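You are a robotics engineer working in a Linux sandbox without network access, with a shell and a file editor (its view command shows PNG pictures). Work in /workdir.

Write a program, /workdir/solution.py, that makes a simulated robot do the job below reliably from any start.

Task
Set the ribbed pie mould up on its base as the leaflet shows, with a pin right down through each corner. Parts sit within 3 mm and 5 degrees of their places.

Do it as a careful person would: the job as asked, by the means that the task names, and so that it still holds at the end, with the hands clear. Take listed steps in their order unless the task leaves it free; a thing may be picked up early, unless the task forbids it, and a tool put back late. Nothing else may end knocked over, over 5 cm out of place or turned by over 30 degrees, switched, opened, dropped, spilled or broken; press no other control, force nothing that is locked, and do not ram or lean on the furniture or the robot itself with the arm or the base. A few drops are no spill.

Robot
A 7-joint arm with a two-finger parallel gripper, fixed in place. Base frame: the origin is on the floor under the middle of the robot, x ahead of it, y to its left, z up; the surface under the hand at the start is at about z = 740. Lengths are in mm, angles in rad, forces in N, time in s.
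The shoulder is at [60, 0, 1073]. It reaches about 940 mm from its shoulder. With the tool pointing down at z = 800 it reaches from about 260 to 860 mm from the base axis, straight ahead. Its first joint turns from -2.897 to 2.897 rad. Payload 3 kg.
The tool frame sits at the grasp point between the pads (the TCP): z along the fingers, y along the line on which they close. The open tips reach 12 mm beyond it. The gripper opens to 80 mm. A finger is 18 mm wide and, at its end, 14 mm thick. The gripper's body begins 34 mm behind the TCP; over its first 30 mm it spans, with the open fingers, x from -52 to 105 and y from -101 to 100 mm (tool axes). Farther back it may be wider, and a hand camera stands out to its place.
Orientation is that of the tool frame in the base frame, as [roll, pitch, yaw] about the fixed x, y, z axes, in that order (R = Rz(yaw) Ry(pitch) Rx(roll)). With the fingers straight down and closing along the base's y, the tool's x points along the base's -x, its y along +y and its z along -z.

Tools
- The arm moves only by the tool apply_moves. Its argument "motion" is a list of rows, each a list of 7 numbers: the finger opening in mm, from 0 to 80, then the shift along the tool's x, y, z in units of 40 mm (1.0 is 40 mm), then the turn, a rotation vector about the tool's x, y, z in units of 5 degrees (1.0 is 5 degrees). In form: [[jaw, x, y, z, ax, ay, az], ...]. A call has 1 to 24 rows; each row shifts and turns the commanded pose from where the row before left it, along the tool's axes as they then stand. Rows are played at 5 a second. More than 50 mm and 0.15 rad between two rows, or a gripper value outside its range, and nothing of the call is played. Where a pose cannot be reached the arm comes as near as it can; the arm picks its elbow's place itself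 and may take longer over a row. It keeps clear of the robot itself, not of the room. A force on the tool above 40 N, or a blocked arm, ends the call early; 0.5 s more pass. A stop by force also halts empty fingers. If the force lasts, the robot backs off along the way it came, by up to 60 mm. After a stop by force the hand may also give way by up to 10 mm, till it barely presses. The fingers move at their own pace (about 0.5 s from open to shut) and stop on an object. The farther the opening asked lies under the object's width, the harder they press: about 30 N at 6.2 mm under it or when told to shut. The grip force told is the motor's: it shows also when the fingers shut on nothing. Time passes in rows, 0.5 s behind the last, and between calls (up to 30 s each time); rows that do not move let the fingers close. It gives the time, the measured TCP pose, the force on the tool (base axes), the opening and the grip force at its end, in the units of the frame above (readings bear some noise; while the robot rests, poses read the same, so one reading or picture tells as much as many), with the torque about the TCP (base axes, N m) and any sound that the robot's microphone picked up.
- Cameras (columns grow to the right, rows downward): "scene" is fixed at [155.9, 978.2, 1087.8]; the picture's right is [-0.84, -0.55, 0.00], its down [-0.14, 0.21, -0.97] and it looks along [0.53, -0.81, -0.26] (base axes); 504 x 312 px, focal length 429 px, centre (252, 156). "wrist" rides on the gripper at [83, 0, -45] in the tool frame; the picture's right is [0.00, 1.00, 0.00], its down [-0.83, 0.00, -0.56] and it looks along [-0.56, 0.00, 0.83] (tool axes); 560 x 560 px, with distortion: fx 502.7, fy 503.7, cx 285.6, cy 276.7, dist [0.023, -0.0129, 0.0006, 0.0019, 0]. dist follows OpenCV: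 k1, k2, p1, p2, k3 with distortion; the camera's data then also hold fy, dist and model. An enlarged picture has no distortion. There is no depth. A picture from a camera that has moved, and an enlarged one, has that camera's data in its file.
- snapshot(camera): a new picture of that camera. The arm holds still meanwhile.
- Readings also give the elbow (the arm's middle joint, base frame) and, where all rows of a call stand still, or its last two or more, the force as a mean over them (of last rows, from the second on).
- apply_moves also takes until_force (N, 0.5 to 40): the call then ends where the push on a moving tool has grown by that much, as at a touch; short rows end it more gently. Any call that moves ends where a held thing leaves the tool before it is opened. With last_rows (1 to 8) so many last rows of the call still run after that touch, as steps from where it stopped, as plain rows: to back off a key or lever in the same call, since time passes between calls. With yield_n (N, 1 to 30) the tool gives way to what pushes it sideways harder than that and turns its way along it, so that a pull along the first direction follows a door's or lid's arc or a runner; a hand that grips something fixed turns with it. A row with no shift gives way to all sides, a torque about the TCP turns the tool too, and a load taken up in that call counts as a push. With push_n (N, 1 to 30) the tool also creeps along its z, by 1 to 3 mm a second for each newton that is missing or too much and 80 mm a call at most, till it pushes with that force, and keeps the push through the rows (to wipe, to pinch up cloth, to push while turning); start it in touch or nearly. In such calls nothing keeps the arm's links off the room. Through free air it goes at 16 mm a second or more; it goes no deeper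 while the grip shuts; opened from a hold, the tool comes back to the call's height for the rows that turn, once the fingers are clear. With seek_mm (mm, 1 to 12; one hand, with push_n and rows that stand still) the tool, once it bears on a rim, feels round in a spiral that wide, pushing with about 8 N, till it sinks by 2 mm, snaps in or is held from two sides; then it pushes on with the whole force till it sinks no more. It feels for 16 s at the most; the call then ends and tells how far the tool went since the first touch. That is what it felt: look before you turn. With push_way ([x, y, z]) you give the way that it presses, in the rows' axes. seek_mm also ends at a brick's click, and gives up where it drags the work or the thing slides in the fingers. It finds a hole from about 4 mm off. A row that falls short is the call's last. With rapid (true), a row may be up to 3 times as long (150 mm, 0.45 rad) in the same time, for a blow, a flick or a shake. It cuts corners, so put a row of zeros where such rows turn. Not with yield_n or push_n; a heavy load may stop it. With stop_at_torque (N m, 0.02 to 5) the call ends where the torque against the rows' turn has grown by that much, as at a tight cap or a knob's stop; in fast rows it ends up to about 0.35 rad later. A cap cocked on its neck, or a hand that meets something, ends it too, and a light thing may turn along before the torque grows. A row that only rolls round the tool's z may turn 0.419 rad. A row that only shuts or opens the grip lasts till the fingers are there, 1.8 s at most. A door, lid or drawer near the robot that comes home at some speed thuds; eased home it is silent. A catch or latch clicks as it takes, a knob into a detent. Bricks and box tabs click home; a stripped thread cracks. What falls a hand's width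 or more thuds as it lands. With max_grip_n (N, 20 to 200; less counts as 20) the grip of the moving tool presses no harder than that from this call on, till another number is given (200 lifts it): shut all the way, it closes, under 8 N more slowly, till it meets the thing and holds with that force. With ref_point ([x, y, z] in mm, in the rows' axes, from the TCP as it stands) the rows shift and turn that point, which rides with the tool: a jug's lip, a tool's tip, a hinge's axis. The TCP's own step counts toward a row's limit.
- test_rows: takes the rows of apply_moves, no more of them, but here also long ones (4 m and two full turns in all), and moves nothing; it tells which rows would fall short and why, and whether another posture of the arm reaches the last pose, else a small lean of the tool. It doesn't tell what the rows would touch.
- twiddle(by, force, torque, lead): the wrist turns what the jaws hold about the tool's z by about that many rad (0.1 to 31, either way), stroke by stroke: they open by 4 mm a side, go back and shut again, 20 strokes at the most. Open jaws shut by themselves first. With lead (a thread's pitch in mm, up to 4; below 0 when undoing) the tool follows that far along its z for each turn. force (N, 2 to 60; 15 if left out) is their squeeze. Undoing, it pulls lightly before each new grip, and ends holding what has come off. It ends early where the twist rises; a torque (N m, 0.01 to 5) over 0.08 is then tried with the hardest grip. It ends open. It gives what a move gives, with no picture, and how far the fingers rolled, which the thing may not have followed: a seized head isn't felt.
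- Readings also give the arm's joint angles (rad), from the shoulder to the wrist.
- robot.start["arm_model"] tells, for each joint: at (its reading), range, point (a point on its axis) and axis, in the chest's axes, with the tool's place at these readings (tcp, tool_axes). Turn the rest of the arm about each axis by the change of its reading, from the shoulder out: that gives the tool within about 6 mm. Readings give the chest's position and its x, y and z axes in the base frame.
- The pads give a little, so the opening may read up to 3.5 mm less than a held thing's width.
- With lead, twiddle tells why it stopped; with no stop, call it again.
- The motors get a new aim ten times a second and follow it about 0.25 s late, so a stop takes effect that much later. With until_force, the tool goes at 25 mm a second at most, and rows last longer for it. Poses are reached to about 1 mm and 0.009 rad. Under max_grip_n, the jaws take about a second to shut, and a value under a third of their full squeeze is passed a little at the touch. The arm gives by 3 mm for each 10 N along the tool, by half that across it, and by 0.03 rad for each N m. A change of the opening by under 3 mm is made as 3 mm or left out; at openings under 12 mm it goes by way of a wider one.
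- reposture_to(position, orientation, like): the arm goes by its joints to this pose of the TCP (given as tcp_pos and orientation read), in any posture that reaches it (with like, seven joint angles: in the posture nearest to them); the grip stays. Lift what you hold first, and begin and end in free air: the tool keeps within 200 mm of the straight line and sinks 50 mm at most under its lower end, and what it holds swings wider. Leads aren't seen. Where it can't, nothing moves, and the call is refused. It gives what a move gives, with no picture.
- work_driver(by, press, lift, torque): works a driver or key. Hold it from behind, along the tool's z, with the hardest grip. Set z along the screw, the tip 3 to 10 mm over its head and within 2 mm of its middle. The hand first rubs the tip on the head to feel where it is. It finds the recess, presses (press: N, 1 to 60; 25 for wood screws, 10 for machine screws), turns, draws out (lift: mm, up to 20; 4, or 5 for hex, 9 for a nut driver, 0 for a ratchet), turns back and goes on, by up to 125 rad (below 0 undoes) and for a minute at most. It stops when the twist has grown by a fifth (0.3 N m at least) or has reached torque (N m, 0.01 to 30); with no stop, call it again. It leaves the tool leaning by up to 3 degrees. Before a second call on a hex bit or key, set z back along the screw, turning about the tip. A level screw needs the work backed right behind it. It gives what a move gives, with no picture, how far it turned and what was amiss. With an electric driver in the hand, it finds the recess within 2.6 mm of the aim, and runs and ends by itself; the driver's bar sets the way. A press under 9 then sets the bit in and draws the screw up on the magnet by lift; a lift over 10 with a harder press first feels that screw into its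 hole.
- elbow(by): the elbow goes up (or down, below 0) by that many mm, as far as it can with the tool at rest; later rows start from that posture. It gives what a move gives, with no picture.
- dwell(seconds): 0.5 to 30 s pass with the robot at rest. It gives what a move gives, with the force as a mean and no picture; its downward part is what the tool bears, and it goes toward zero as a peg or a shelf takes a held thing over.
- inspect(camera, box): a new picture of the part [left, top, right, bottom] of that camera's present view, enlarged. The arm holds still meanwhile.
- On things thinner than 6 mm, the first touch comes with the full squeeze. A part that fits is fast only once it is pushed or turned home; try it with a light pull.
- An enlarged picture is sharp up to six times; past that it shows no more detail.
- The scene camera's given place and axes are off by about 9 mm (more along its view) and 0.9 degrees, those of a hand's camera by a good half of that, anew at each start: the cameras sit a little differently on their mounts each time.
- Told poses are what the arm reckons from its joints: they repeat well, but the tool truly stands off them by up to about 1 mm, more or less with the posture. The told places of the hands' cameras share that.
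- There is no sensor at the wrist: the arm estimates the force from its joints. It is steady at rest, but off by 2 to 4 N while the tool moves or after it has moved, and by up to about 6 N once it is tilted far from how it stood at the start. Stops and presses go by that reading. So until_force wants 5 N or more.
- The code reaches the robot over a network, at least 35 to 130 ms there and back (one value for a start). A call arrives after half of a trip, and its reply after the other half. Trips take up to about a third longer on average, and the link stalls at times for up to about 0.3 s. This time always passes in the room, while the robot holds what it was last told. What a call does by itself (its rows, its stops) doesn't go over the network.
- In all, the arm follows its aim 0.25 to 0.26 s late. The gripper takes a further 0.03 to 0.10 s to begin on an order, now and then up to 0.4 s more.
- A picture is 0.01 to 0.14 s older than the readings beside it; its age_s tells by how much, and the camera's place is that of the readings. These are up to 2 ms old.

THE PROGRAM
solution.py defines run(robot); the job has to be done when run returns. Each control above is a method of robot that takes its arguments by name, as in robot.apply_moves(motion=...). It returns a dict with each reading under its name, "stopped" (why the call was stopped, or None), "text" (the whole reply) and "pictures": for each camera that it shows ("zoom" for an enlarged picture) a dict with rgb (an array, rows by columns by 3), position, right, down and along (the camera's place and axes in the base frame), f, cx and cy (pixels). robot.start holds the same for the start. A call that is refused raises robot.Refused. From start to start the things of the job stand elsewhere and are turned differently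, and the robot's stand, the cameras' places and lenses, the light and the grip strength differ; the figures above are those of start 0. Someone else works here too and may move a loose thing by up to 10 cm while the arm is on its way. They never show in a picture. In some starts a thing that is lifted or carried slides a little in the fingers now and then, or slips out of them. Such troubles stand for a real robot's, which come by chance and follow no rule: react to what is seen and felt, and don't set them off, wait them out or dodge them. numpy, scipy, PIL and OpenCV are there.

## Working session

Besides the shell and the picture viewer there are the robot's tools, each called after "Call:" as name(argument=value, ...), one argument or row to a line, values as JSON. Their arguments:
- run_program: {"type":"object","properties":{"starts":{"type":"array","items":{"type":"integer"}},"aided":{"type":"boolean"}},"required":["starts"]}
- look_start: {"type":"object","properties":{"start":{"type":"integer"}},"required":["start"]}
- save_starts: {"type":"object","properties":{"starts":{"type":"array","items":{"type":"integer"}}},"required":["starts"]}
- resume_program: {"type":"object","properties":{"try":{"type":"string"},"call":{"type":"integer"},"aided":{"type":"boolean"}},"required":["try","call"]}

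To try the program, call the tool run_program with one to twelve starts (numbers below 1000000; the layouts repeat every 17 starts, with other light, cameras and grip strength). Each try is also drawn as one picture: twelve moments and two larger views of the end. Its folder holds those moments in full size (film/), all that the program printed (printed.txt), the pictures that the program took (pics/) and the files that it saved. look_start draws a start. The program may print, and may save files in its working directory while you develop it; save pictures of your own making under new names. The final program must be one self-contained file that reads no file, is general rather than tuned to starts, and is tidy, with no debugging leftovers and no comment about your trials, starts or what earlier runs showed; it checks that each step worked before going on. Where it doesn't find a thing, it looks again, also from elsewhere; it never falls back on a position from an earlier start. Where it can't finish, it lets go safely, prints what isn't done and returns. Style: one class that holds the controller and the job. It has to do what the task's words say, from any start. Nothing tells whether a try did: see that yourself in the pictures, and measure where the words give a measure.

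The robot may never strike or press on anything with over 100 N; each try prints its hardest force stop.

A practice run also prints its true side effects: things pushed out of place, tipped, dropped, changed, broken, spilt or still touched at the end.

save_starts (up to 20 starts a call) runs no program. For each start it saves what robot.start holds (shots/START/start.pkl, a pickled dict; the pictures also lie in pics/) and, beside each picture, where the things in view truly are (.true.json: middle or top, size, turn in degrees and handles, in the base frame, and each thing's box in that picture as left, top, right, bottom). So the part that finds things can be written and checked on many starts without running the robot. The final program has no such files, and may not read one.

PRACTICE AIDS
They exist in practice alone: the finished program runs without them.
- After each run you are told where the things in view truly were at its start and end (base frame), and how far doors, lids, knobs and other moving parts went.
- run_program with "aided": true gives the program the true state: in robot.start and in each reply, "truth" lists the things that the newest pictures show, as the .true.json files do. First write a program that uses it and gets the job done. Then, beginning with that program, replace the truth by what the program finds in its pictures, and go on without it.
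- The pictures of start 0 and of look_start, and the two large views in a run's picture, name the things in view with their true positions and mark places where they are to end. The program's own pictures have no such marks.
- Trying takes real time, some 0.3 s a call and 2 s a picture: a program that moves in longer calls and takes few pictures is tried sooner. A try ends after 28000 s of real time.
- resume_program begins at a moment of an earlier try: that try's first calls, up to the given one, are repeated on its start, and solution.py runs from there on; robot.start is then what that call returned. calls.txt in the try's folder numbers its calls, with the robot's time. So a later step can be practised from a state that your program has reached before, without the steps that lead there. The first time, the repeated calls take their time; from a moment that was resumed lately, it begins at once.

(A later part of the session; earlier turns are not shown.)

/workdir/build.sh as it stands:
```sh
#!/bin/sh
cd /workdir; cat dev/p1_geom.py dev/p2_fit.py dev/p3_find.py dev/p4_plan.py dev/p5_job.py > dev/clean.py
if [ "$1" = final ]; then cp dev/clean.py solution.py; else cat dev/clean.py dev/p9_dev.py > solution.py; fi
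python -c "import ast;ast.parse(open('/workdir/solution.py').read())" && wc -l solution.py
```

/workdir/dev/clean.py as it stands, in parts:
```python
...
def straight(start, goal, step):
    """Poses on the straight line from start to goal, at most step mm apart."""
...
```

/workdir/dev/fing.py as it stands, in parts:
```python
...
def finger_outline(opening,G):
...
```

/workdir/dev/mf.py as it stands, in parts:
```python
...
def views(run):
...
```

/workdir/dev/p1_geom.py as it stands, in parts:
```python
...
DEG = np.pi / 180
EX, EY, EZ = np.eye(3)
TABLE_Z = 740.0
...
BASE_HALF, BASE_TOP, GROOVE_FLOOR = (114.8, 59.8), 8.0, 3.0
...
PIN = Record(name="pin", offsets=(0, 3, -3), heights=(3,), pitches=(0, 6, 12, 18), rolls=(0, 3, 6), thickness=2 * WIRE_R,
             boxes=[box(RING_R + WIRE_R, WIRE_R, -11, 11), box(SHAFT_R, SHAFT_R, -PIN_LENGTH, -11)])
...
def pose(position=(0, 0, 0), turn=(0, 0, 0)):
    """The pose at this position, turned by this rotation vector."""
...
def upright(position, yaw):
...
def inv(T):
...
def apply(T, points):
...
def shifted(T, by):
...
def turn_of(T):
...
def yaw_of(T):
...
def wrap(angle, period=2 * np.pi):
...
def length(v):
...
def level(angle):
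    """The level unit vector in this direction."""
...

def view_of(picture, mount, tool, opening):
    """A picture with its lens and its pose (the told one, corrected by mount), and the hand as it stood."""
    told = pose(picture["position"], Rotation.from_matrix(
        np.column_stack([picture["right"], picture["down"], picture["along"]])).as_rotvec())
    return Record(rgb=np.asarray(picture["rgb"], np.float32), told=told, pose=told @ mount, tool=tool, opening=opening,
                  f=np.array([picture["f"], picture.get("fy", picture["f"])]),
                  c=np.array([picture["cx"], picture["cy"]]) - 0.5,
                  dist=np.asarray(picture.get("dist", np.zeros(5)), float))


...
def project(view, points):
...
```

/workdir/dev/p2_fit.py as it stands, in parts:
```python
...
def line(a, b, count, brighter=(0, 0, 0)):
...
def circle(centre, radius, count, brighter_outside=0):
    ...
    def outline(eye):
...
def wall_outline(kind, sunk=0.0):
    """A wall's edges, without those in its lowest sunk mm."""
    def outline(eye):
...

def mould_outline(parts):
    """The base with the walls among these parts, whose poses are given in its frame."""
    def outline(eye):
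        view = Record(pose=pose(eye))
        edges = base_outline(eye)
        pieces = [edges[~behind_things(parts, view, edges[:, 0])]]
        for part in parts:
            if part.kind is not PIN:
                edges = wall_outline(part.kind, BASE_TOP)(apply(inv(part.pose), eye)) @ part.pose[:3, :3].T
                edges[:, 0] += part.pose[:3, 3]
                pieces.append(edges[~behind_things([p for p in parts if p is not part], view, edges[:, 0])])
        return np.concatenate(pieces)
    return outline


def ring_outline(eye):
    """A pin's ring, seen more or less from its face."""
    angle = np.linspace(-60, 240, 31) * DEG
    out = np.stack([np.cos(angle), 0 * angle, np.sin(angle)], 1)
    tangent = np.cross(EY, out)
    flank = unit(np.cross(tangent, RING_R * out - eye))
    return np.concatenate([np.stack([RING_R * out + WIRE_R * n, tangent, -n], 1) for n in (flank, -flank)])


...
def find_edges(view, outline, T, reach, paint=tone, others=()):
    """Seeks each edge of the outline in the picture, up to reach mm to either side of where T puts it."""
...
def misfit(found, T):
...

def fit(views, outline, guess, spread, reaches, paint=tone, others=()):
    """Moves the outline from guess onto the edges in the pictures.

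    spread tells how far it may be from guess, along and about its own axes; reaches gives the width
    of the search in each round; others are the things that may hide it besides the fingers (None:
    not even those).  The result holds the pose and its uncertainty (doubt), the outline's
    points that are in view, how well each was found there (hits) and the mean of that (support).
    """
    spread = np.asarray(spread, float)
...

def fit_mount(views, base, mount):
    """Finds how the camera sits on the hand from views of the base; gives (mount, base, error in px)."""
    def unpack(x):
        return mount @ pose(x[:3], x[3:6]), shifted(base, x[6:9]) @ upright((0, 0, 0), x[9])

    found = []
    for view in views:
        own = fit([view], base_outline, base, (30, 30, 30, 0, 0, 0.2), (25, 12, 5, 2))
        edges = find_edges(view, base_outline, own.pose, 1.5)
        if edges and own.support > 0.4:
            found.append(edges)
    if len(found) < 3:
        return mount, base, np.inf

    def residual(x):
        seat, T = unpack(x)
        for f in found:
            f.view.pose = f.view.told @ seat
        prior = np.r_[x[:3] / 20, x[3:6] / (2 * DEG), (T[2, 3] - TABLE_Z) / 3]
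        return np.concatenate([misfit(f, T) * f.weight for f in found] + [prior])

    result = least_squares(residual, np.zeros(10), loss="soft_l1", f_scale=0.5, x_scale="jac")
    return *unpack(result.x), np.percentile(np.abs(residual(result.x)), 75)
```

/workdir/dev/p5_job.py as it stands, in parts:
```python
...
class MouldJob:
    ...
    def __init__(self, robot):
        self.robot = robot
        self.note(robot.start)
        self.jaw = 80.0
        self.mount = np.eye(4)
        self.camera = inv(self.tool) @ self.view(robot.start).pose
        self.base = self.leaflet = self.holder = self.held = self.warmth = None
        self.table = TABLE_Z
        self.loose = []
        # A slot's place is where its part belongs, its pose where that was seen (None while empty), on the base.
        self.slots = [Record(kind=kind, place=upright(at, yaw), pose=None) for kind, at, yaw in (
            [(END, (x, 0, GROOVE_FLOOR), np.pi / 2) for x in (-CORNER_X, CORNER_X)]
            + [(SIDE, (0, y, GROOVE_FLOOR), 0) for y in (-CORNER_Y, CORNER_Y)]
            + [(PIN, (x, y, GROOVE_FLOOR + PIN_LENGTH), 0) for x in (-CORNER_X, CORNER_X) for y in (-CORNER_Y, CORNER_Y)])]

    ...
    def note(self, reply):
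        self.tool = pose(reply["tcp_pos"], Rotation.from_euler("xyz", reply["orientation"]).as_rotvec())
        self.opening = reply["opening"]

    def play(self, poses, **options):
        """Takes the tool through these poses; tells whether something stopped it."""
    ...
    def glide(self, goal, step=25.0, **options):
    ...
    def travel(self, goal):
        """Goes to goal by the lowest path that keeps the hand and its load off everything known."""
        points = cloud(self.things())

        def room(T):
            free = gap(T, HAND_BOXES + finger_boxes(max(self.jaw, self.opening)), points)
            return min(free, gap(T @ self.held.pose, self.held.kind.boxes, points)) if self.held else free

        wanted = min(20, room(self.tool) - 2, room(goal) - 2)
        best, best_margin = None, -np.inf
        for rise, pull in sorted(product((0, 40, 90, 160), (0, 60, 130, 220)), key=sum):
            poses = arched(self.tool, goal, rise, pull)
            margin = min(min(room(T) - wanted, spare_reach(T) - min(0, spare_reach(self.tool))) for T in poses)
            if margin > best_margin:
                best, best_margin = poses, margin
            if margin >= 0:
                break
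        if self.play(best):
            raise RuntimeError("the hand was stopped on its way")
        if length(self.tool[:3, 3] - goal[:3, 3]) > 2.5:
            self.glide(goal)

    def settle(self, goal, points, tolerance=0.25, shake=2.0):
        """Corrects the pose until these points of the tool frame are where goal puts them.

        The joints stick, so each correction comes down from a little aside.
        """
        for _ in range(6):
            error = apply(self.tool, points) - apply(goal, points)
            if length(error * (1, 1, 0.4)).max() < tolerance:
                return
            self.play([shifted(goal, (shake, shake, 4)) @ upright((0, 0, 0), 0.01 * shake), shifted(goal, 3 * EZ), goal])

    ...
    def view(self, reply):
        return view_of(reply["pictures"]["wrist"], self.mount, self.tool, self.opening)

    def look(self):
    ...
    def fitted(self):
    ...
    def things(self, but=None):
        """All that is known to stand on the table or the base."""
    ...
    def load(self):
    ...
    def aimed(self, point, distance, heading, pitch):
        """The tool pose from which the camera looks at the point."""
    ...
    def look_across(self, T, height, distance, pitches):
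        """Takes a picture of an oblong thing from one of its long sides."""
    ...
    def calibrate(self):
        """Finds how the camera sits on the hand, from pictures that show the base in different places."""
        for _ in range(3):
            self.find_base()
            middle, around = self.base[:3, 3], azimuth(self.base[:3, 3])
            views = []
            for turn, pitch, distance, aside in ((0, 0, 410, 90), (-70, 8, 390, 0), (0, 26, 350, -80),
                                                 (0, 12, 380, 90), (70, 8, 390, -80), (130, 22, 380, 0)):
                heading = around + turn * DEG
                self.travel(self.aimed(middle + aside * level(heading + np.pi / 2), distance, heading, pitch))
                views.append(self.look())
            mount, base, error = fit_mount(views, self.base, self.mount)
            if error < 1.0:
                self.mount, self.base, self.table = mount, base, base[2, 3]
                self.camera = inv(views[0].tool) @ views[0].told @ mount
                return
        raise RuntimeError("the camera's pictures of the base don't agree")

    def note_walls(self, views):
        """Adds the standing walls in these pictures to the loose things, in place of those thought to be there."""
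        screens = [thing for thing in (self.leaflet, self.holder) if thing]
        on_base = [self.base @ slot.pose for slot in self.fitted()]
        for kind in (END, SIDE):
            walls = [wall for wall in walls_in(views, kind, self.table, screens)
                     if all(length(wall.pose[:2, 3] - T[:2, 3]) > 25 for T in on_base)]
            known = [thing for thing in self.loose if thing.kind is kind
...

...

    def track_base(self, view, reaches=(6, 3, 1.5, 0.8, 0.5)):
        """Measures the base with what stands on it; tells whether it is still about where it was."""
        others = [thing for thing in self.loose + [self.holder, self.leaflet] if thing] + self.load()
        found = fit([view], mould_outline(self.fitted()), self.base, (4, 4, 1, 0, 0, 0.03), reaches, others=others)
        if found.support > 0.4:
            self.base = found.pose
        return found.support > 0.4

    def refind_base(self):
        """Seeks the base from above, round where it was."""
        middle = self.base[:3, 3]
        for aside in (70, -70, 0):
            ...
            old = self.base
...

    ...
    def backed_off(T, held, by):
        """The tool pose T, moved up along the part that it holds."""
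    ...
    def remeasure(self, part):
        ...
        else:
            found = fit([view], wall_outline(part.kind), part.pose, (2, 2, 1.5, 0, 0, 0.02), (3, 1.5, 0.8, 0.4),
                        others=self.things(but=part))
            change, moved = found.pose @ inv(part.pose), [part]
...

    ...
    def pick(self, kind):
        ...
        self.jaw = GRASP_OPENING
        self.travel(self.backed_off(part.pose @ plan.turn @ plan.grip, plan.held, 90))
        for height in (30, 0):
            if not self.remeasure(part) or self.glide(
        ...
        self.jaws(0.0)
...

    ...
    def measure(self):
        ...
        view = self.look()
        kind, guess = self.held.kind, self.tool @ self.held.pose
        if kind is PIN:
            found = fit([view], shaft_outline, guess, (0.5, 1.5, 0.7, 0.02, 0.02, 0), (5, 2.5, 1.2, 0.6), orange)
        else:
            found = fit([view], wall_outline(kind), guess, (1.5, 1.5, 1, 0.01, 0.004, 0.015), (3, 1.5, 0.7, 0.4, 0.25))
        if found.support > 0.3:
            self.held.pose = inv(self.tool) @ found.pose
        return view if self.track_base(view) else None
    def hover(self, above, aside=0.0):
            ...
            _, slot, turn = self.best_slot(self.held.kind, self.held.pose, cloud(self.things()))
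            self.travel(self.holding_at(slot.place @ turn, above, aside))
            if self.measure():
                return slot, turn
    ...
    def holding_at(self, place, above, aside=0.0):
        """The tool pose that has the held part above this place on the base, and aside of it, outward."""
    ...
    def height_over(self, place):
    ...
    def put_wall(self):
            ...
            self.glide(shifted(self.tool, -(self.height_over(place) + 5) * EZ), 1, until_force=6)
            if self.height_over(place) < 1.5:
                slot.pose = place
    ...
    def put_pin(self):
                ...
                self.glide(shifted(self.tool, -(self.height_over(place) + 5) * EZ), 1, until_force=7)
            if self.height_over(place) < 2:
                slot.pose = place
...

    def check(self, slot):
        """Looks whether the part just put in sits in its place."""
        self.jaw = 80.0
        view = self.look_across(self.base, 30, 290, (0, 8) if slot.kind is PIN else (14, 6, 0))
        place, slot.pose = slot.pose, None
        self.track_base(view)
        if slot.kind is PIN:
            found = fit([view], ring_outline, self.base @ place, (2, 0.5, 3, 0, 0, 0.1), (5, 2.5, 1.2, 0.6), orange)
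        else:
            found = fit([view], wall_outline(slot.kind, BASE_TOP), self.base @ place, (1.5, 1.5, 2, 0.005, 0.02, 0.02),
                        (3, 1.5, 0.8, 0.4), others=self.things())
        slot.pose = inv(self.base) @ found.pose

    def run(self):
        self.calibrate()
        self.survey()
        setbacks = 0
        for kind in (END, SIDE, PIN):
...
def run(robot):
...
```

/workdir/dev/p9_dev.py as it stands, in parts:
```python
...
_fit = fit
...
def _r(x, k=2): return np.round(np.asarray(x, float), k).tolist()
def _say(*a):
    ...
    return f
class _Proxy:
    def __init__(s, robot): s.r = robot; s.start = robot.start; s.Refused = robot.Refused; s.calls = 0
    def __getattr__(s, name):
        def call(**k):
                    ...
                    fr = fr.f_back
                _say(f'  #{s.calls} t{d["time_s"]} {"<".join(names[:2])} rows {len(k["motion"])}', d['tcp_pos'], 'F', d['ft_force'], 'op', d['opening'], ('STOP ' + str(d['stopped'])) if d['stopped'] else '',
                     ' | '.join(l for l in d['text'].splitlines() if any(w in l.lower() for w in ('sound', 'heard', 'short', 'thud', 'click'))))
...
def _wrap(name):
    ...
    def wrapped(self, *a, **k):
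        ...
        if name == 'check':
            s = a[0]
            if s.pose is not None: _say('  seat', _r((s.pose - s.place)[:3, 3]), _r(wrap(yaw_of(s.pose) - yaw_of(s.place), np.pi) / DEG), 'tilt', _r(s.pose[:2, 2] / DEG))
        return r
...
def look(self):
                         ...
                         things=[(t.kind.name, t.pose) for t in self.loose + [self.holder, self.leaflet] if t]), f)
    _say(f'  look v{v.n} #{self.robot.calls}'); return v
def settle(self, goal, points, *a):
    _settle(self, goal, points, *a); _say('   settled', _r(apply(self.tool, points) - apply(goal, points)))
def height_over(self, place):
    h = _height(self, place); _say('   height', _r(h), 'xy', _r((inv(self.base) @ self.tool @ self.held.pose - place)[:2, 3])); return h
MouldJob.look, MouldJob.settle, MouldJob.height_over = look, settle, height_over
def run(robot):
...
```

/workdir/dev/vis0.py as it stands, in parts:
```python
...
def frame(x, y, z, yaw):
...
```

View /workdir/pics/a.png

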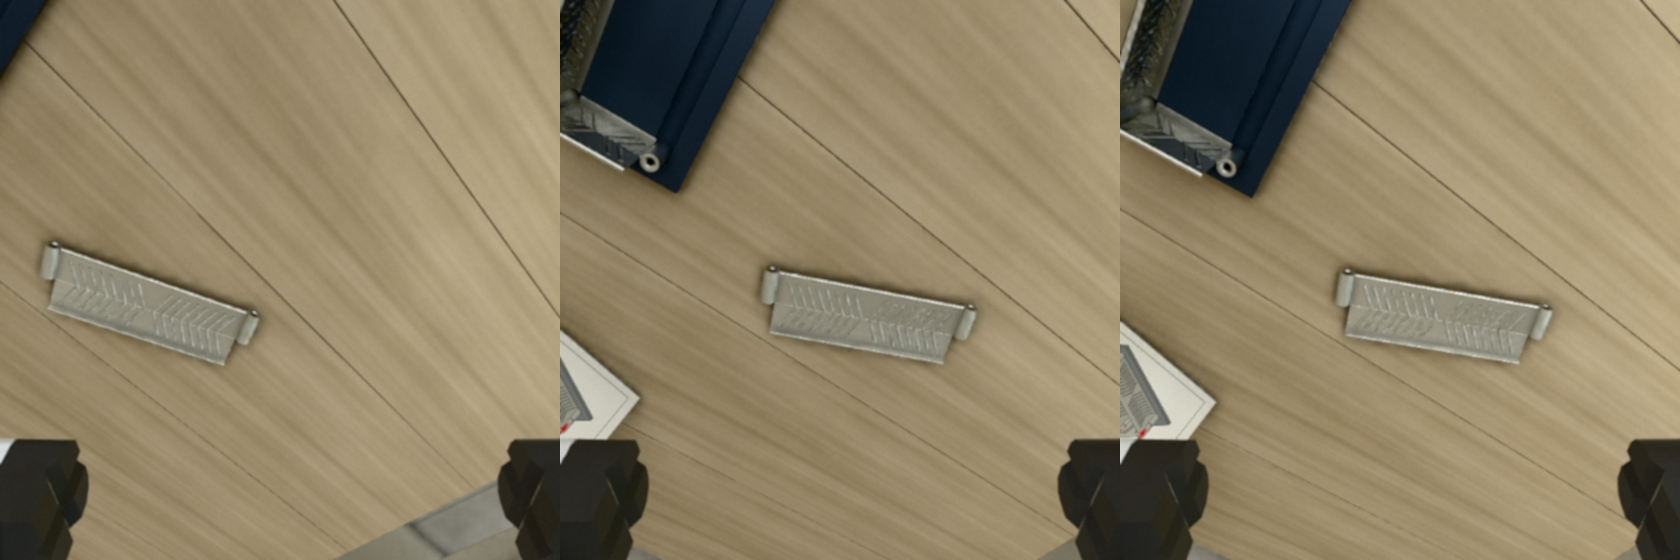

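```bash
cd /workdir/dev && python - <<'E'
import re
p=open('p2_fit.py').read()
a=p.index('def mould_outline'); b=p.index('def ring_outline')
p=p[:a]+'''def finger_outline(opening):
    """The edges of the fingertips and of the seams behind the pads, in the tool frame."""
    y = opening / 2
    edges = np.concatenate([edge for s in (-1, 1) for edge in (
        line((9.25, s * (y + 9.43), -5), (9.25, s * (y + 9.43), 5), 10, s * EY),
        line((7.5, s * (y + 1.5), 11.47), (7.5, s * (y + 8.5), 11.47), 8, EZ))])
    return lambda eye: edges


'''+p[b:]
a=p.index('def fit_mount')
p=p[:a]+'''def best_fit(views, outline, guess, changes, *settings, **options):
    """Fits from each of these changes of guess; another than the first has to be clearly better."""
    fits = [fit(views, outline, guess @ change, *settings, **options) for change in changes]
    return max(fits, key=lambda found: found.support + 0.03 * (found is fits[0]))


def fit_mount(views, base, mount):
    """Finds how the camera sits on the hand from views of the base and the fingers: (mount, base, error in px)."""
    def unpack(x):
        return mount @ pose(x[:3], x[3:6]), shifted(base, x[6:9]) @ upright((0, 0, 0), x[9])

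    def residual(x):
        seat, T = unpack(x)
        for view in views:
            view.pose = view.told @ seat
        prior = np.r_[x[:3] / 20, x[3:6] / (2 * DEG), (T[2, 3] - TABLE_Z) / 1.5]
        return np.concatenate([misfit(f, T) * f.weight * 0.5 for f in on_base]
                              + [misfit(f, f.view.tool) * f.weight for f in on_fingers] + [prior])

    def edges(view, outline, guess, spread, reaches, others, least):
        own = fit([view], outline, guess, spread, reaches, others=others)
        return [find_edges(view, outline, own.pose, reaches[-1], others=others)] if own.support > least else []

    on_fingers = []
    on_base = [f for v in views for f in edges(v, base_outline, base, (30, 30, 30, 0, 0, 0.2), (25, 12, 5, 2, 1.5), (), 0.4)]
    if len(on_base) < 3:
        return mount, base, np.inf
    x = least_squares(residual, np.zeros(10), loss="soft_l1", f_scale=0.4, x_scale="jac").x
    residual(x)
    on_fingers = [f for v in views
                  for f in edges(v, finger_outline(v.opening), v.tool, (4, 4, 4, 0, 0, 0), (4, 2.5, 1.2, 1), None, 0.75)]
    x = least_squares(residual, x, loss="soft_l1", f_scale=0.4, x_scale="jac").x
    return *unpack(x), np.percentile(np.abs(residual(x)), 75)
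'''
open('p2_fit.py','w').write(p)

p=open('p5_job.py').read()
def rep(a,b,c=1):
    global p
    assert p.count(a)==c,(a,p.count(a)); p=p.replace(a,b)
def block(start,end,new):
    global p
    a=p.index(start); b=p.index(end,a); p=p[:a]+new+p[b:]
rep('''        self.mount = np.eye(4)
        self.camera = inv(self.tool) @ self.view(robot.start).pose
''','''        self.mount = np.eye(4)
        self.camera = inv(self.tool) @ camera_pose(robot.start["pictures"]["wrist"])
''')
rep('''        self.opening = reply["opening"]
''','''        self.opening, self.joints = reply["opening"], np.array(reply["joint angles"])
''')
rep('''        if length(self.tool[:3, 3] - goal[:3, 3]) > 2.5:
            self.glide(goal)

    def settle(self, goal, points, tolerance=0.25, shake=2.0):''','''        if 2.5 < length(self.tool[:3, 3] - goal[:3, 3]) < 30:
            self.glide(goal)
        return length(self.tool[:3, 3] - goal[:3, 3]) < 5

    def settle(self, goal, points, tolerance=0.35, shake=2.0):''')
rep('''            self.play([shifted(goal, (shake, shake, 4)) @ upright((0, 0, 0), 0.01 * shake), shifted(goal, 3 * EZ), goal])''',
'''            aside = shifted(goal, (shake, shake, 4)) @ upright((0, 0, 0), 0.01 * shake)
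            self.play(straight(self.tool, aside, 25) + [shifted(goal, 3 * EZ), goal])''')
rep('''        return view_of(reply["pictures"]["wrist"], self.mount, self.tool, self.opening)
''','''        return view_of(reply["pictures"]["wrist"], self.mount, self.camera, self.opening)
''')
block('            views = []\n            for turn, pitch','    def note_walls','''            views, seats = [], []
            for self.jaw, turn, pitch, distance, aside in (
                    (60, 0, 0, 410, 90), (30, -70, 8, 390, 0), (60, 0, 26, 350, -80),
                    (30, 0, 12, 380, 90), (60, 70, 8, 390, -80), (30, 130, 22, 380, 0)):
                heading = around + turn * DEG
                self.travel(self.aimed(middle + aside * level(heading + np.pi / 2), distance, heading, pitch))
                views.append(self.look())
                seats.append(inv(self.tool) @ views[-1].told)
            seat = pose(np.mean(seats, 0)[:3, 3], turn_of(np.mean(seats, 0)))
            for view in views:
                view.tool = view.told @ inv(seat)
            mount, base, error = fit_mount(views, self.base, self.mount)
            if error < 0.6:
                self.mount, self.camera, self.base, self.table = mount, seat @ mount, base, base[2, 3]
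                return
        raise RuntimeError("the camera's pictures of the base don't agree")

''')
block('    def track_base','    def refind_base','''    def track_base(self, view, reaches=(6, 3, 1.5, 0.8, 0.5)):
        """Measures the base; tells whether its long and its short edges are still about where they were."""
        found = fit([view], base_outline, self.base, (4, 4, 0.7, 0, 0, 0.03), reaches, others=self.things() + self.load())
        short = np.abs(found.points[:, 0]) > BASE_HALF[0] - 1
        there = found.support > 0.4 and all(found.hits[edges].sum() >= 0.3 * (edges.sum() - 6) for edges in (short, ~short))
        if there:
            self.base = found.pose
        return there

''')
rep('''            found = fit([view], wall_outline(part.kind), part.pose, (2, 2, 1.5, 0, 0, 0.02), (3, 1.5, 0.8, 0.4),
                        others=self.things(but=part))''','''            found = best_fit([view], wall_outline(part.kind), part.pose, [pose((0, y, 0)) for y in (0, -3, 3)],
                             (3, 3, 1, 0, 0, 0.02), (3, 1.5, 0.8, 0.4), others=self.things(but=part))''')
rep('''        self.travel(self.backed_off(part.pose @ plan.turn @ plan.grip, plan.held, 90))
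''','''        if not self.travel(self.backed_off(part.pose @ plan.turn @ plan.grip, plan.held, 90)):
            raise RuntimeError(f"the arm did not get to the {kind.name}")
''')
rep('''        kind, guess = self.held.kind, self.tool @ self.held.pose
''','''        kind, guess = self.held.kind, view.tool @ self.held.pose
''')
rep('''            found = fit([view], wall_outline(kind), guess, (1.5, 1.5, 1, 0.01, 0.004, 0.015), (3, 1.5, 0.7, 0.4, 0.25))
        if found.support > 0.3:
            self.held.pose = inv(self.tool) @ found.pose''','''            found = best_fit([view], wall_outline(kind), guess, [pose((0, y, 0)) for y in (0, -1, 1)],
                             (1.5, 0.7, 1, 0.01, 0.004, 0.006), (1.5, 0.7, 0.4, 0.25))
        if found.support > 0.3:
            self.held.pose = inv(view.tool) @ found.pose''')
rep('''            self.travel(self.holding_at(slot.place @ turn, above, aside))
''','''            if not self.travel(self.holding_at(slot.place @ turn, above, aside)):
                raise RuntimeError("the arm did not get over the base")
''')
rep("if self.height_over(place) < 1.5:","if self.height_over(place) < 3:")
rep("if self.height_over(place) < 2:","if self.height_over(place) < 3:")
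block('    def check(self','    def run(self','''    def check(self, slot):
        """Looks whether the part just put in sits in its place, and measures the mould anew."""
        self.jaw = 80.0
        view = self.look_across(self.base, 30, 290, (0, 8) if slot.kind is PIN else (14, 6, 0))
        if not self.track_base(view):
            self.refind_base()
        for each in self.fitted():
            if each.kind is PIN:
                found = fit([view], ring_outline, self.base @ each.place, (2, 0.5, 3, 0, 0, 0), (5, 2.5, 1.2, 0.6), orange)
            else:
                found = best_fit([view], wall_outline(each.kind, BASE_TOP), self.base @ each.place,
                                 [pose((0, y, 0)) for y in (0, -1.2, 1.2)], (1, 1, 1, 0.005, 0.005, 0.015),
                                 (2, 1, 0.5, 0.4), others=self.things(but=each))
            if found.support > 0.3:
                each.pose = inv(self.base) @ found.pose

''')
open('p5_job.py','w').write(p)

p=open('p1_geom.py').read()
block('def view_of','                  f=np.array','''def camera_pose(picture):
    """The pose that is told for the camera of a picture."""
    axes = np.column_stack([picture["right"], picture["down"], picture["along"]])
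    return pose(picture["position"], Rotation.from_matrix(axes).as_rotvec())


def view_of(picture, mount, camera, opening):
    """A picture with its lens and its pose (the told one, corrected by mount), and the hand as it stood."""
    told = camera_pose(picture)
    return Record(rgb=np.asarray(picture["rgb"], np.float32), told=told, pose=told @ mount,
                  tool=told @ mount @ inv(camera), opening=opening,
''')
open('p1_geom.py','w').write(p)

p=open('p9_dev.py').read()
rep("'F', d['ft_force'], 'op', d['opening'],","'F', d['ft_force'], 'op', d['opening'], 'q', _r(d['joint angles'], 1),")
rep("('STOP ' + str(d['stopped']))","('STOP ' + str(d['stopped'])[:60])")
block("def fit(views","class _Proxy",'''def _log(f, who, views, outline, guess):
    D = inv(guess) @ f.pose; v = views[0]
    _say(f'   fit {who} v{getattr(v, "n", "?")} {outline.__qualname__.split(".")[0]} sup {f.support:.2f} n {len(f.hits)} d', _r(D[:3, 3]), _r(turn_of(D) / DEG), 'doubt', _r(f.doubt[:3]))
    if hasattr(v, 'n'):
        if not hasattr(v, 'drawn'): v.drawn = v.rgb.astype(np.uint8).copy()
        for p, h in zip(project(v, apply(f.pose, f.points)), f.hits):
            if np.abs(p).max() < 2000: cv2.circle(v.drawn, tuple(np.int32(p * 16)), 14, (0, 255, 0) if h > 0.4 else (255, 0, 255), -1, cv2.LINE_AA, 4)
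        cv2.imwrite(f'fit_{v.n:03d}.jpg', v.drawn[..., ::-1])
def fit(views, outline, guess, *a, **k):
    f = _fit(views, outline, guess, *a, **k); who = sys._getframe(1).f_code.co_name
    if who not in ('walls_in', 'fit_mount', 'holder_in', '<listcomp>', 'best_fit', 'lying_in'): _log(f, who, views, outline, guess)
    return f
_best_fit = best_fit
def best_fit(views, outline, guess, *a, **k):
    f = _best_fit(views, outline, guess, *a, **k); _log(f, sys._getframe(1).f_code.co_name, views, outline, guess); return f
''')
rep('''            s = a[0]
            if s.pose is not None: _say(''','''            for s in self.fitted(): _say(''')
rep('''    _say(f'  look v{v.n} #{self.robot.calls}'); return v''','''    _say(f'  look v{v.n} #{self.robot.calls}')
    if self.held:
        k = self.held.kind; c = apply(v.tool @ self.held.pose, (0, 0, -33 if k is PIN else 30.9))
        near = [x for x in getattr(_state, 'truth', None) or [] if k.name in x['name'] and length(x['centre'] - c) < 40]
        for x in near: _say('   inhand truth-est', _r((x['centre'] - c) @ (v.tool @ self.held.pose)[:3, :3], 1), 'tilt', x['tilt'], 'yaw', _r(wrap(x['yaw'] - yaw_of(v.tool @ self.held.pose) / DEG, 180), 1))
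    return v''')
open('p9_dev.py','w').write(p)
E
cd .. && ./build.sh
```

```text
1273 solution.py
```

Call:
run_program(
  starts=[1,3,5,6,9,10,11,12],
  aided=true,
)

```text
start 1: the program ran to its end; ended at 150 s after 102 calls; force stops 0; side effects: pm side0 is still touched; picture: runs/012_start1/film.png
truly, at the start (base frame, mm): mould base middle [619.0, 313.0, 744.0], turned -155.0 degrees; mould end middle [695.0, 57.0, 771.0], turned -92.0 degrees; mould side middle [533.0, 570.0, 771.0], turned -88.0 degrees; mould end middle [556.0, 115.0, 771.0], turned -51.0 degrees; mould side middle [677.0, 538.0, 771.0], turned -85.0 degrees; brass ring pin middle [810.0, 168.0, 790.0], turned -77.0 degrees; brass ring pin middle [821.0, 124.0, 790.0], turned -77.0 degrees; brass ring pin middle [830.0, 80.0, 790.0], turned -77.0 degrees; brass ring pin middle [841.0, 36.0, 790.0], turned -77.0 degrees
truly, at the end (base frame, mm): mould base middle [619.0, 313.0, 744.0], turned -155.0 degrees; mould end middle [537.0, 276.0, 774.0], turned -65.0 degrees; mould side middle [641.0, 268.0, 785.0], turned -155.0 degrees; mould end middle [700.0, 352.0, 774.0], turned 115.0 degrees; mould side middle [677.0, 538.0, 771.0], turned -85.0 degrees; brass ring pin middle [810.0, 168.0, 790.0], turned -77.0 degrees; brass ring pin middle [821.0, 124.0, 790.0], turned -77.0 degrees; brass ring pin middle [830.0, 80.0, 790.0], turned -77.0 degrees; brass ring pin middle [841.0, 36.0, 790.0], turned -77.0 degrees; pin holder middle [825.0, 101.0, 758.0], turned -77.0 degrees; leaflet middle [1056.0, 293.0, 873.0], turned -89.0 degrees
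the side did not go into the groove
SCORE 2/8 worst [308.9, 78.0, 2.0]

start 3: the program ran to its end; ended at 199 s after 147 calls; force stops 0; side effects: none; picture: runs/012_start3/film.png
truly, at the start (base frame, mm): mould base middle [556.0, 213.0, 744.0], turned 155.0 degrees; mould end middle [524.0, 46.0, 771.0], turned -84.0 degrees; mould side middle [616.0, 490.0, 771.0], turned -96.0 degrees; mould end middle [471.0, -18.0, 771.0], turned -73.0 degrees; mould side middle [766.0, 329.0, 771.0], turned -70.0 degrees; brass ring pin middle [676.0, 16.0, 790.0], turned -64.0 degrees; brass ring pin middle [696.0, -25.0, 790.0], turned -64.0 degrees; brass ring pin middle [715.0, -66.0, 790.0], turned -64.0 degrees; brass ring pin middle [735.0, -106.0, 790.0], turned -64.0 degrees
truly, at the end (base frame, mm): mould base middle [556.0, 213.0, 744.0], turned 155.0 degrees; mould end middle [638.0, 174.0, 774.0], turned -115.0 degrees; mould side middle [616.0, 490.0, 771.0], turned -96.0 degrees; mould end middle [474.0, 251.0, 774.0], turned -115.0 degrees; mould side middle [766.0, 329.0, 771.0], turned -70.0 degrees; brass ring pin middle [676.0, 16.0, 790.0], turned -64.0 degrees; brass ring pin middle [696.0, -25.0, 790.0], turned -64.0 degrees; brass ring pin middle [715.0, -66.0, 790.0], turned -64.0 degrees; brass ring pin middle [735.0, -106.0, 790.0], turned -64.0 degrees
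the arm did not get to the side
the arm did not get to the side
the arm did not get to the side
the arm did not get to the side
SCORE 2/8 worst [272.7, 71.0, 2.0]

start 5: the program ran to its end; ended at 406 s after 263 calls; force stops 0; side effects: none; picture: runs/012_start5/film.png
truly, at the start (base frame, mm): mould base middle [542.0, 292.0, 744.0], turned 134.0 degrees; mould end middle [502.0, 79.0, 771.0], turned -98.0 degrees; mould side middle [557.0, 590.0, 771.0], turned -105.0 degrees; mould end middle [647.0, 69.0, 771.0], turned -86.0 degrees; mould side middle [645.0, 601.0, 771.0], turned -84.0 degrees; brass ring pin middle [779.0, 129.0, 790.0], turned -117.0 degrees; brass ring pin middle [759.0, 89.0, 790.0], turned -117.0 degrees; brass ring pin middle [738.0, 49.0, 790.0], turned -117.0 degrees; brass ring pin middle [718.0, 9.0, 790.0], turned -117.0 degrees; pin holder middle [747.0, 69.0, 758.0], turned -117.0 degrees
truly, at the end (base frame, mm): mould base middle [542.0, 292.0, 744.0], turned 134.0 degrees; mould end middle [605.0, 226.0, 774.0], turned -137.0 degrees; mould side middle [569.0, 315.0, 774.0], turned -46.0 degrees; mould end middle [480.0, 356.0, 774.0], turned -136.0 degrees; mould side middle [517.0, 266.0, 774.0], turned -46.0 degrees; brass ring pin middle [455.0, 331.0, 787.0], turned -46.0 degrees; brass ring pin middle [579.0, 201.0, 787.0], turned 133.0 degrees; brass ring pin middle [507.0, 381.0, 787.0], turned -47.0 degrees; brass ring pin middle [632.0, 251.0, 787.0], turned -46.0 degrees; pin holder middle [747.0, 69.0, 758.0], turned -118.0 degrees
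SCORE 8/8 worst [2.3, 1.0, 2.0]

start 6: the program ran to its end; ended at 378 s after 251 calls; force stops 0; side effects: pm pin1 is still touched; picture: runs/012_start6/film.png
truly, at the start (base frame, mm): mould base middle [593.0, 174.0, 744.0], turned 88.0 degrees; mould end middle [730.0, -53.0, 771.0], turned -83.0 degrees; mould side middle [610.0, 406.0, 771.0], turned -72.0 degrees; mould end middle [672.0, -43.0, 771.0], turned -83.0 degrees; mould side middle [785.0, 356.0, 771.0], turned -129.0 degrees; brass ring pin middle [853.0, 110.0, 790.0], turned -114.0 degrees; brass ring pin middle [835.0, 68.0, 790.0], turned -114.0 degrees; brass ring pin middle [817.0, 27.0, 790.0], turned -114.0 degrees; brass ring pin middle [799.0, -14.0, 790.0], turned -114.0 degrees
truly, at the end (base frame, mm): mould base middle [593.0, 174.0, 744.0], turned 88.0 degrees; mould end middle [594.0, 289.0, 754.0], turned -178.0 degrees; mould side middle [629.0, 174.0, 774.0], turned -91.0 degrees; mould end middle [590.0, 84.0, 774.0], turned 0.0 degrees; mould side middle [557.0, 173.0, 774.0], turned -92.0 degrees; brass ring pin middle [854.0, 110.0, 790.0], turned -114.0 degrees; brass ring pin middle [560.0, 262.0, 857.0], turned -92.0 degrees; pin holder middle [825.0, 47.0, 758.0], turned -114.0 degrees
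the pin did not go down through the corner
SCORE 4/8 worst [229.8, 22.0, 90.0]

start 9: the program ran to its end; ended at 401 s after 262 calls; force stops 0; side effects: none; picture: runs/012_start9/film.png
truly, at the start (base frame, mm): mould base middle [382.0, 444.0, 744.0], turned -5.0 degrees; mould end middle [547.0, 314.0, 771.0], turned -31.0 degrees; mould side middle [283.0, 728.0, 771.0], turned -52.0 degrees; mould end middle [573.0, 346.0, 771.0], turned -39.0 degrees; mould side middle [388.0, 690.0, 771.0], turned -42.0 degrees; brass ring pin middle [568.0, 519.0, 790.0], turned -20.0 degrees; brass ring pin middle [611.0, 504.0, 790.0], turned -20.0 degrees; brass ring pin middle [653.0, 488.0, 790.0], turned -20.0 degrees; brass ring pin middle [695.0, 474.0, 790.0], turned -20.0 degrees; pin holder middle [633.0, 495.0, 758.0], turned -20.0 degrees
truly, at the end (base frame, mm): mould base middle [382.0, 444.0, 744.0], turned -5.0 degrees; mould end middle [471.0, 436.0, 774.0], turned -95.0 degrees; mould side middle [379.0, 408.0, 774.0], turned -5.0 degrees; mould end middle [292.0, 452.0, 774.0], turned -94.0 degrees; mould side middle [384.0, 480.0, 774.0], turned -5.0 degrees; brass ring pin middle [474.0, 472.0, 787.0], turned 175.0 degrees; brass ring pin middle [290.0, 416.0, 787.0], turned 175.0 degrees; brass ring pin middle [469.0, 400.0, 787.0], turned 175.0 degrees; brass ring pin middle [295.0, 488.0, 787.0], turned -4.0 degrees; pin holder middle [630.0, 496.0, 758.0], turned -20.0 degrees
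SCORE 8/8 worst [1.1, 1.0, 1.0]

start 10: the program ran to its end; ended at 705 s after 524 calls; force stops 0; side effects: none; picture: runs/012_start10/film.png
truly, at the start (base frame, mm): mould base middle [698.0, 177.0, 744.0], turned -176.0 degrees; mould end middle [502.0, 3.0, 771.0], turned -74.0 degrees; mould side middle [565.0, 407.0, 771.0], turned -82.0 degrees; mould end middle [546.0, 124.0, 771.0], turned -93.0 degrees; mould side middle [648.0, 444.0, 771.0], turned -85.0 degrees; brass ring pin middle [680.0, -2.0, 790.0], turned -96.0 degrees; brass ring pin middle [677.0, -46.0, 790.0], turned -96.0 degrees; brass ring pin middle [668.0, -136.0, 790.0], turned -96.0 degrees
truly, at the end (base frame, mm): mould base middle [698.0, 177.0, 744.0], turned -176.0 degrees; mould end middle [608.0, 171.0, 774.0], turned -86.0 degrees; mould side middle [565.0, 407.0, 771.0], turned -82.0 degrees; mould end middle [757.0, 188.0, 754.0], turned -84.0 degrees; mould side middle [648.0, 444.0, 771.0], turned -85.0 degrees; brass ring pin middle [680.0, -2.0, 790.0], turned -96.0 degrees; brass ring pin middle [677.0, -46.0, 790.0], turned -96.0 degrees; brass ring pin middle [668.0, -136.0, 790.0], turned -96.0 degrees
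the end slipped out of the fingers
no standing end was found
no standing end was found
no standing end was found
SCORE 1/8 worst [276.8, 89.0, 90.0]

start 11: the program ran to its end; ended at 421 s after 275 calls; force stops 0; side effects: none; picture: runs/012_start11/film.png
truly, at the start (base frame, mm): mould base middle [597.0, 169.0, 744.0], turned -164.0 degrees; mould end middle [716.0, -62.0, 771.0], turned -121.0 degrees; mould side middle [641.0, 385.0, 771.0], turned -70.0 degrees; mould end middle [635.0, -5.0, 771.0], turned -58.0 degrees; mould side middle [702.0, 491.0, 771.0], turned -89.0 degrees; brass ring pin middle [788.0, 66.0, 790.0], turned -87.0 degrees; brass ring pin middle [791.0, 21.0, 790.0], turned -87.0 degrees
truly, at the end (base frame, mm): mould base middle [597.0, 169.0, 744.0], turned -164.0 degrees; mould end middle [684.0, 194.0, 774.0], turned -73.0 degrees; mould side middle [609.0, 135.0, 774.0], turned -164.0 degrees; mould end middle [511.0, 144.0, 774.0], turned -73.0 degrees; mould side middle [588.0, 204.0, 774.0], turned -164.0 degrees; brass ring pin middle [502.0, 179.0, 787.0], turned 16.0 degrees; brass ring pin middle [522.0, 109.0, 787.0], turned 17.0 degrees; brass ring pin middle [695.0, 159.0, 787.0], turned 16.0 degrees; brass ring pin middle [674.0, 229.0, 787.0], turned 17.0 degrees; pin holder middle [791.0, 0.0, 758.0], turned -87.0 degrees; leaflet middle [946.0, 328.0, 873.0], turned -81.0 degrees
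SCORE 8/8 worst [2.2, 1.0, 1.0]

start 12: the program ran to its end; ended at 427 s after 274 calls; force stops 0; side effects: none; picture: runs/012_start12/film.png
truly, at the start (base frame, mm): mould base middle [589.0, 232.0, 744.0], turned 163.0 degrees; mould end middle [453.0, 5.0, 771.0], turned -115.0 degrees; mould side middle [489.0, 438.0, 771.0], turned -64.0 degrees; mould end middle [578.0, -5.0, 771.0], turned -76.0 degrees; mould side middle [746.0, 411.0, 771.0], turned -91.0 degrees; brass ring pin middle [725.0, 20.0, 790.0], turned -92.0 degrees; brass ring pin middle [724.0, -25.0, 790.0], turned -92.0 degrees; brass ring pin middle [722.0, -70.0, 790.0], turned -92.0 degrees; brass ring pin middle [721.0, -115.0, 790.0], turned -92.0 degrees
truly, at the end (base frame, mm): mould base middle [589.0, 232.0, 744.0], turned 163.0 degrees; mould end middle [503.0, 260.0, 774.0], turned -107.0 degrees; mould side middle [599.0, 268.0, 774.0], turned -17.0 degrees; mould end middle [675.0, 206.0, 774.0], turned -108.0 degrees; mould side middle [577.0, 199.0, 774.0], turned -17.0 degrees; brass ring pin middle [663.0, 172.0, 787.0], turned -17.0 degrees; brass ring pin middle [685.0, 241.0, 787.0], turned -18.0 degrees; brass ring pin middle [513.0, 294.0, 787.0], turned 163.0 degrees; brass ring pin middle [492.0, 225.0, 787.0], turned 163.0 degrees; pin holder middle [722.0, -47.0, 758.0], turned -92.0 degrees; leaflet middle [904.0, 327.0, 873.0], turned -82.0 degrees
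the pin slipped out of the fingers
SCORE 8/8 worst [2.1, 1.0, 1.0]
```

```bash
cd /workdir && grep -h "mount" runs/012_*/trace.txt; sed -n '/put_wall/,$p' runs/012_start1/trace.txt | cut -c1-210 | tail -62
```

```text
  mount [5.32, 3.25, 14.26] [-0.17, -0.0, 0.23] base [618.6, 313.4, 739.31] 24.88
  mount [4.4, 4.71, 0.28] [-0.56, -0.2, 0.0] base [697.63, 176.5, 739.09] 4.03
  mount [-7.45, -2.04, -8.09] [-0.44, -0.52, 0.04] base [597.98, 168.55, 739.71] 16.53
  mount [3.61, -1.17, 0.05] [-0.6, 0.65, 0.16] base [588.99, 231.62, 739.46] 162.54
  mount [0.39, -3.25, 6.92] [-0.33, -0.35, -0.09] base [557.02, 213.35, 740.07] 154.83
  mount [-2.64, 0.91, -4.21] [-0.34, 0.09, -0.22] base [542.71, 291.07, 739.81] 133.42
  mount [6.17, -4.02, -7.64] [-0.35, 0.18, 0.13] base [593.59, 174.69, 740.65] 88.33
  mount [0.64, -3.49, 8.68] [-0.2, 0.34, -0.59] base [382.08, 443.93, 739.61] 175.4
  #74 t110.1 settle<settle rows 3 [700.6, 350.7, 799.5] F [-0.3, 0.2, 0.1] op 3.4 q [0.0, 1.1, 0.7, 1.3, -0.7, 1.0, -1.2]  
  #75 t111.3 settle<settle rows 3 [701.0, 350.9, 800.2] F [-0.1, 0.0, 0.1] op 3.4 q [0.0, 1.1, 0.7, 1.3, -0.7, 1.0, -1.2]  
  #76 t112.5 settle<settle rows 3 [700.3, 351.1, 799.2] F [-0.8, 0.5, 0.1] op 3.4 q [0.0, 1.1, 0.7, 1.3, -0.7, 1.0, -1.2]  
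  #77 t113.7 settle<settle rows 3 [701.2, 351.2, 800.5] F [-0.8, -0.1, 0.3] op 3.4 q [0.0, 1.1, 0.7, 1.4, -0.7, 1.0, -1.2]  
  #78 t115.0 settle<settle rows 3 [700.7, 351.3, 799.3] F [0.1, -0.5, -0.8] op 3.4 q [0.0, 1.1, 0.7, 1.3, -0.7, 1.0, -1.2]  
   settled [[0.19, 0.21, -0.37], [0.11, 0.17, -0.54]]
   height 7.55 xy [0.22, 0.11]
  #79 t117.6 glide<put_wall rows 13 [700.6, 350.6, 793.1] F [-0.9, -0.4, 1.3] op 3.4 q [0.0, 1.1, 0.6, 1.3, -0.7, 1.0, -1.2] STOP stopped in row 10: the force on the tool changed by as much  
   height 1.35 xy [-0.27, -0.34]
> release
  #80 t118.4 glide<release rows 1 [700.6, 350.9, 794.0] F [0.0, -0.1, 0.1] op 3.4 q [0.0, 1.1, 0.6, 1.3, -0.7, 1.0, -1.2]  
  #81 t119.8 jaws<release rows 3 [700.6, 350.9, 794.0] F [0.0, -0.1, 0.6] op 16.3 q [0.0, 1.1, 0.6, 1.3, -0.7, 1.0, -1.2]  
  #82 t121.2 glide<release rows 4 [701.0, 350.4, 823.3] F [-0.3, -0.5, -2.3] op 16.3 q [0.0, 1.0, 0.7, 1.4, -0.7, 1.0, -1.2]  
  #83 t122.4 glide<release rows 3 [700.3, 351.1, 875.0] F [0.1, -0.5, -2.2] op 16.3 q [0.0, 0.9, 0.7, 1.4, -0.6, 1.1, -1.2]  
> check end
  #84 t124.4 travel<look_at rows 6 [639.6, 280.4, 984.3] F [-1.6, -0.7, 0.2] op 79.7 q [-0.1, 0.5, 0.8, 1.7, -0.7, 1.1, -1.1]  
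  TRUTH mould end [700.0, 352.0, 774.0] 115.0 0
  look v31 #85
   fit track_base v31 box_outline sup 0.86 n 146 d [0.44, 0.3, 1.01] [0.0, 0.0, -0.05] doubt [0.14, 0.13, 0.25]
   fit check v31 wall_outline sup 0.53 n 243 d [0.22, 0.09, 0.58] [0.09, -0.05, -0.1] doubt [0.3, 0.25, 0.62]
   fit check v31 wall_outline sup 0.57 n 243 d [0.31, 0.14, 0.88] [-0.01, -0.07, 0.55] doubt [0.3, 0.26, 0.63]
  seat [-0.09, 0.22, 0.58] -0.1 tilt [0.09, -0.05]
  seat [-0.14, 0.31, 0.88] 0.55 tilt [-0.01, -0.07]
> pick side
> review side
> plan_grip side
  grip [533.0, 570.0, 739.0] [-30.0, 0.0, 50.0] lean [0.0, -0.0, 0.0] reach 79.72
  #86 t127.9 travel<look_at rows 12 [502.7, 525.0, 1044.5] F [0.8, 0.6, 0.4] op 79.7 q [0.5, 0.7, 0.6, 1.1, -0.4, 1.6, 0.2]  
  look v32 #87
  loose [('pin', [842.0, 36.0, 822.0]), ('pin', [832.0, 79.0, 822.0]), ('pin', [822.0, 123.0, 822.0]), ('pin', [812.0, 167.0, 822.0]), ('side', [533.0, 570.0, 739.0]), ('side', [677.0, 539.0, 739.0])] leaflet T
> plan_grip side
  grip [533.0, 570.0, 739.0] [-30.0, 0.0, 50.0] lean [0.0, -0.0, 0.0] reach 80.21
  #88 t131.2 travel<pick rows 11 [532.0, 540.1, 878.1] F [-0.2, 0.3, -1.0] op 23.7 q [0.3, 0.9, 0.7, 1.4, -0.6, 1.0, -0.4]  
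  look v33 #89
   fit remeasure v33 wall_outline sup 0.56 n 402 d [1.69, 0.98, 1.36] [0.0, 0.0, -0.1] doubt [0.06, 0.04, 0.1]
  #90 t134.3 glide<pick rows 5 [535.3, 539.3, 821.0] F [-1.3, -0.8, 1.3] op 23.7 q [0.4, 1.0, 0.7, 1.4, -0.7, 1.0, -0.4]  
  look v34 #91
   fit remeasure v34 wall_outline sup 0.46 n 240 d [0.06, -0.57, -0.68] [0.0, 0.0, 0.45] doubt [0.06, 0.06, 0.22]
  #92 t136.4 glide<pick rows 3 [533.3, 538.0, 789.8] F [0.4, 0.6, 0.4] op 23.7 q [0.4, 1.0, 0.6, 1.4, -0.7, 0.9, -0.4]  
  look v35 #93
   fit remeasure v35 wall_outline sup 0.64 n 189 d [0.17, 0.27, -0.21] [0.0, 0.0, -0.07] doubt [0.05, 0.07, 0.08]
  #94 t137.8 settle<settle rows 3 [534.1, 537.6, 789.8] F [-0.4, 0.0, -0.4] op 23.7 q [0.4, 1.0, 0.6, 1.4, -0.7, 0.9, -0.4]  
  #95 t139.0 settle<settle rows 3 [534.3, 538.7, 789.8] F [-0.6, 0.2, 0.2] op 23.7 q [0.4, 1.0, 0.6, 1.4, -0.7, 0.9, -0.4]  
   settled [[0.11, 0.5, 0.03]]
  #96 t140.4 jaws<pick rows 3 [534.3, 538.6, 789.9] F [-0.3, -0.5, 0.0] op 3.4 q [0.4, 1.0, 0.6, 1.4, -0.7, 0.9, -0.4]  
  #97 t141.8 glide<pick rows 4 [534.0, 538.3, 825.4] F [-0.6, -1.0, -2.3] op 3.4 q [0.3, 1.0, 0.7, 1.4, -0.7, 1.0, -0.4]  
  #98 t142.8 glide<pick rows 2 [533.6, 538.6, 875.1] F [0.3, 0.1, -1.4] op 3.4 q [0.3, 0.9, 0.7, 1.5, -0.6, 1.0, -0.4]  
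> put_wall
  #99 t145.7 travel<hover rows 11 [614.3, 255.5, 873.5] F [-1.2, -1.1, -1.0] op 3.4 q [-0.1, 0.5, 0.5, 2.0, -0.4, 0.8, 0.2]  
  look v36 #100
   inhand truth-est [0.6, -0.0, -0.1] tilt 1 yaw -0.0
   fit measure v36 wall_outline sup 0.78 n 167 d [0.28, 0.05, 0.25] [0.12, 0.09, -0.05] doubt [0.12, 0.1, 0.22]
   fit track_base v36 box_outline sup 0.94 n 29 d [0.0, -0.31, -0.3] [0.0, 0.0, 0.06] doubt [4.0, 0.27, 0.52]
  #101 t149.5 glide<put_wall rows 6 [613.7, 255.5, 804.3] F [-0.1, 0.1, -0.4] op 3.4 q [-0.0, 0.7, 0.5, 2.0, -0.5, 0.6, 0.3]  
  TRUTH mould side [641.0, 268.0, 785.0] -155.0 0
  look v37 #102
   inhand truth-est [0.1, 0.3, -0.3] tilt 0 yaw 0.4
   fit measure v37 wall_outline sup 0.79 n 168 d [-0.04, 0.7, -0.06] [0.04, 0.04, 0.42] doubt [0.1, 0.12, 0.21]
   fit track_base v37 box_outline sup 0.00 n 0 d [0.0, -0.0, 0.0] [0.0, 0.0, -0.0] doubt [4.0, 4.0, 0.7]
! put_wall: the side did not go into the groove
SCORE 2/8 worst [308.9, 78.0, 2.0]
cpu 7
```

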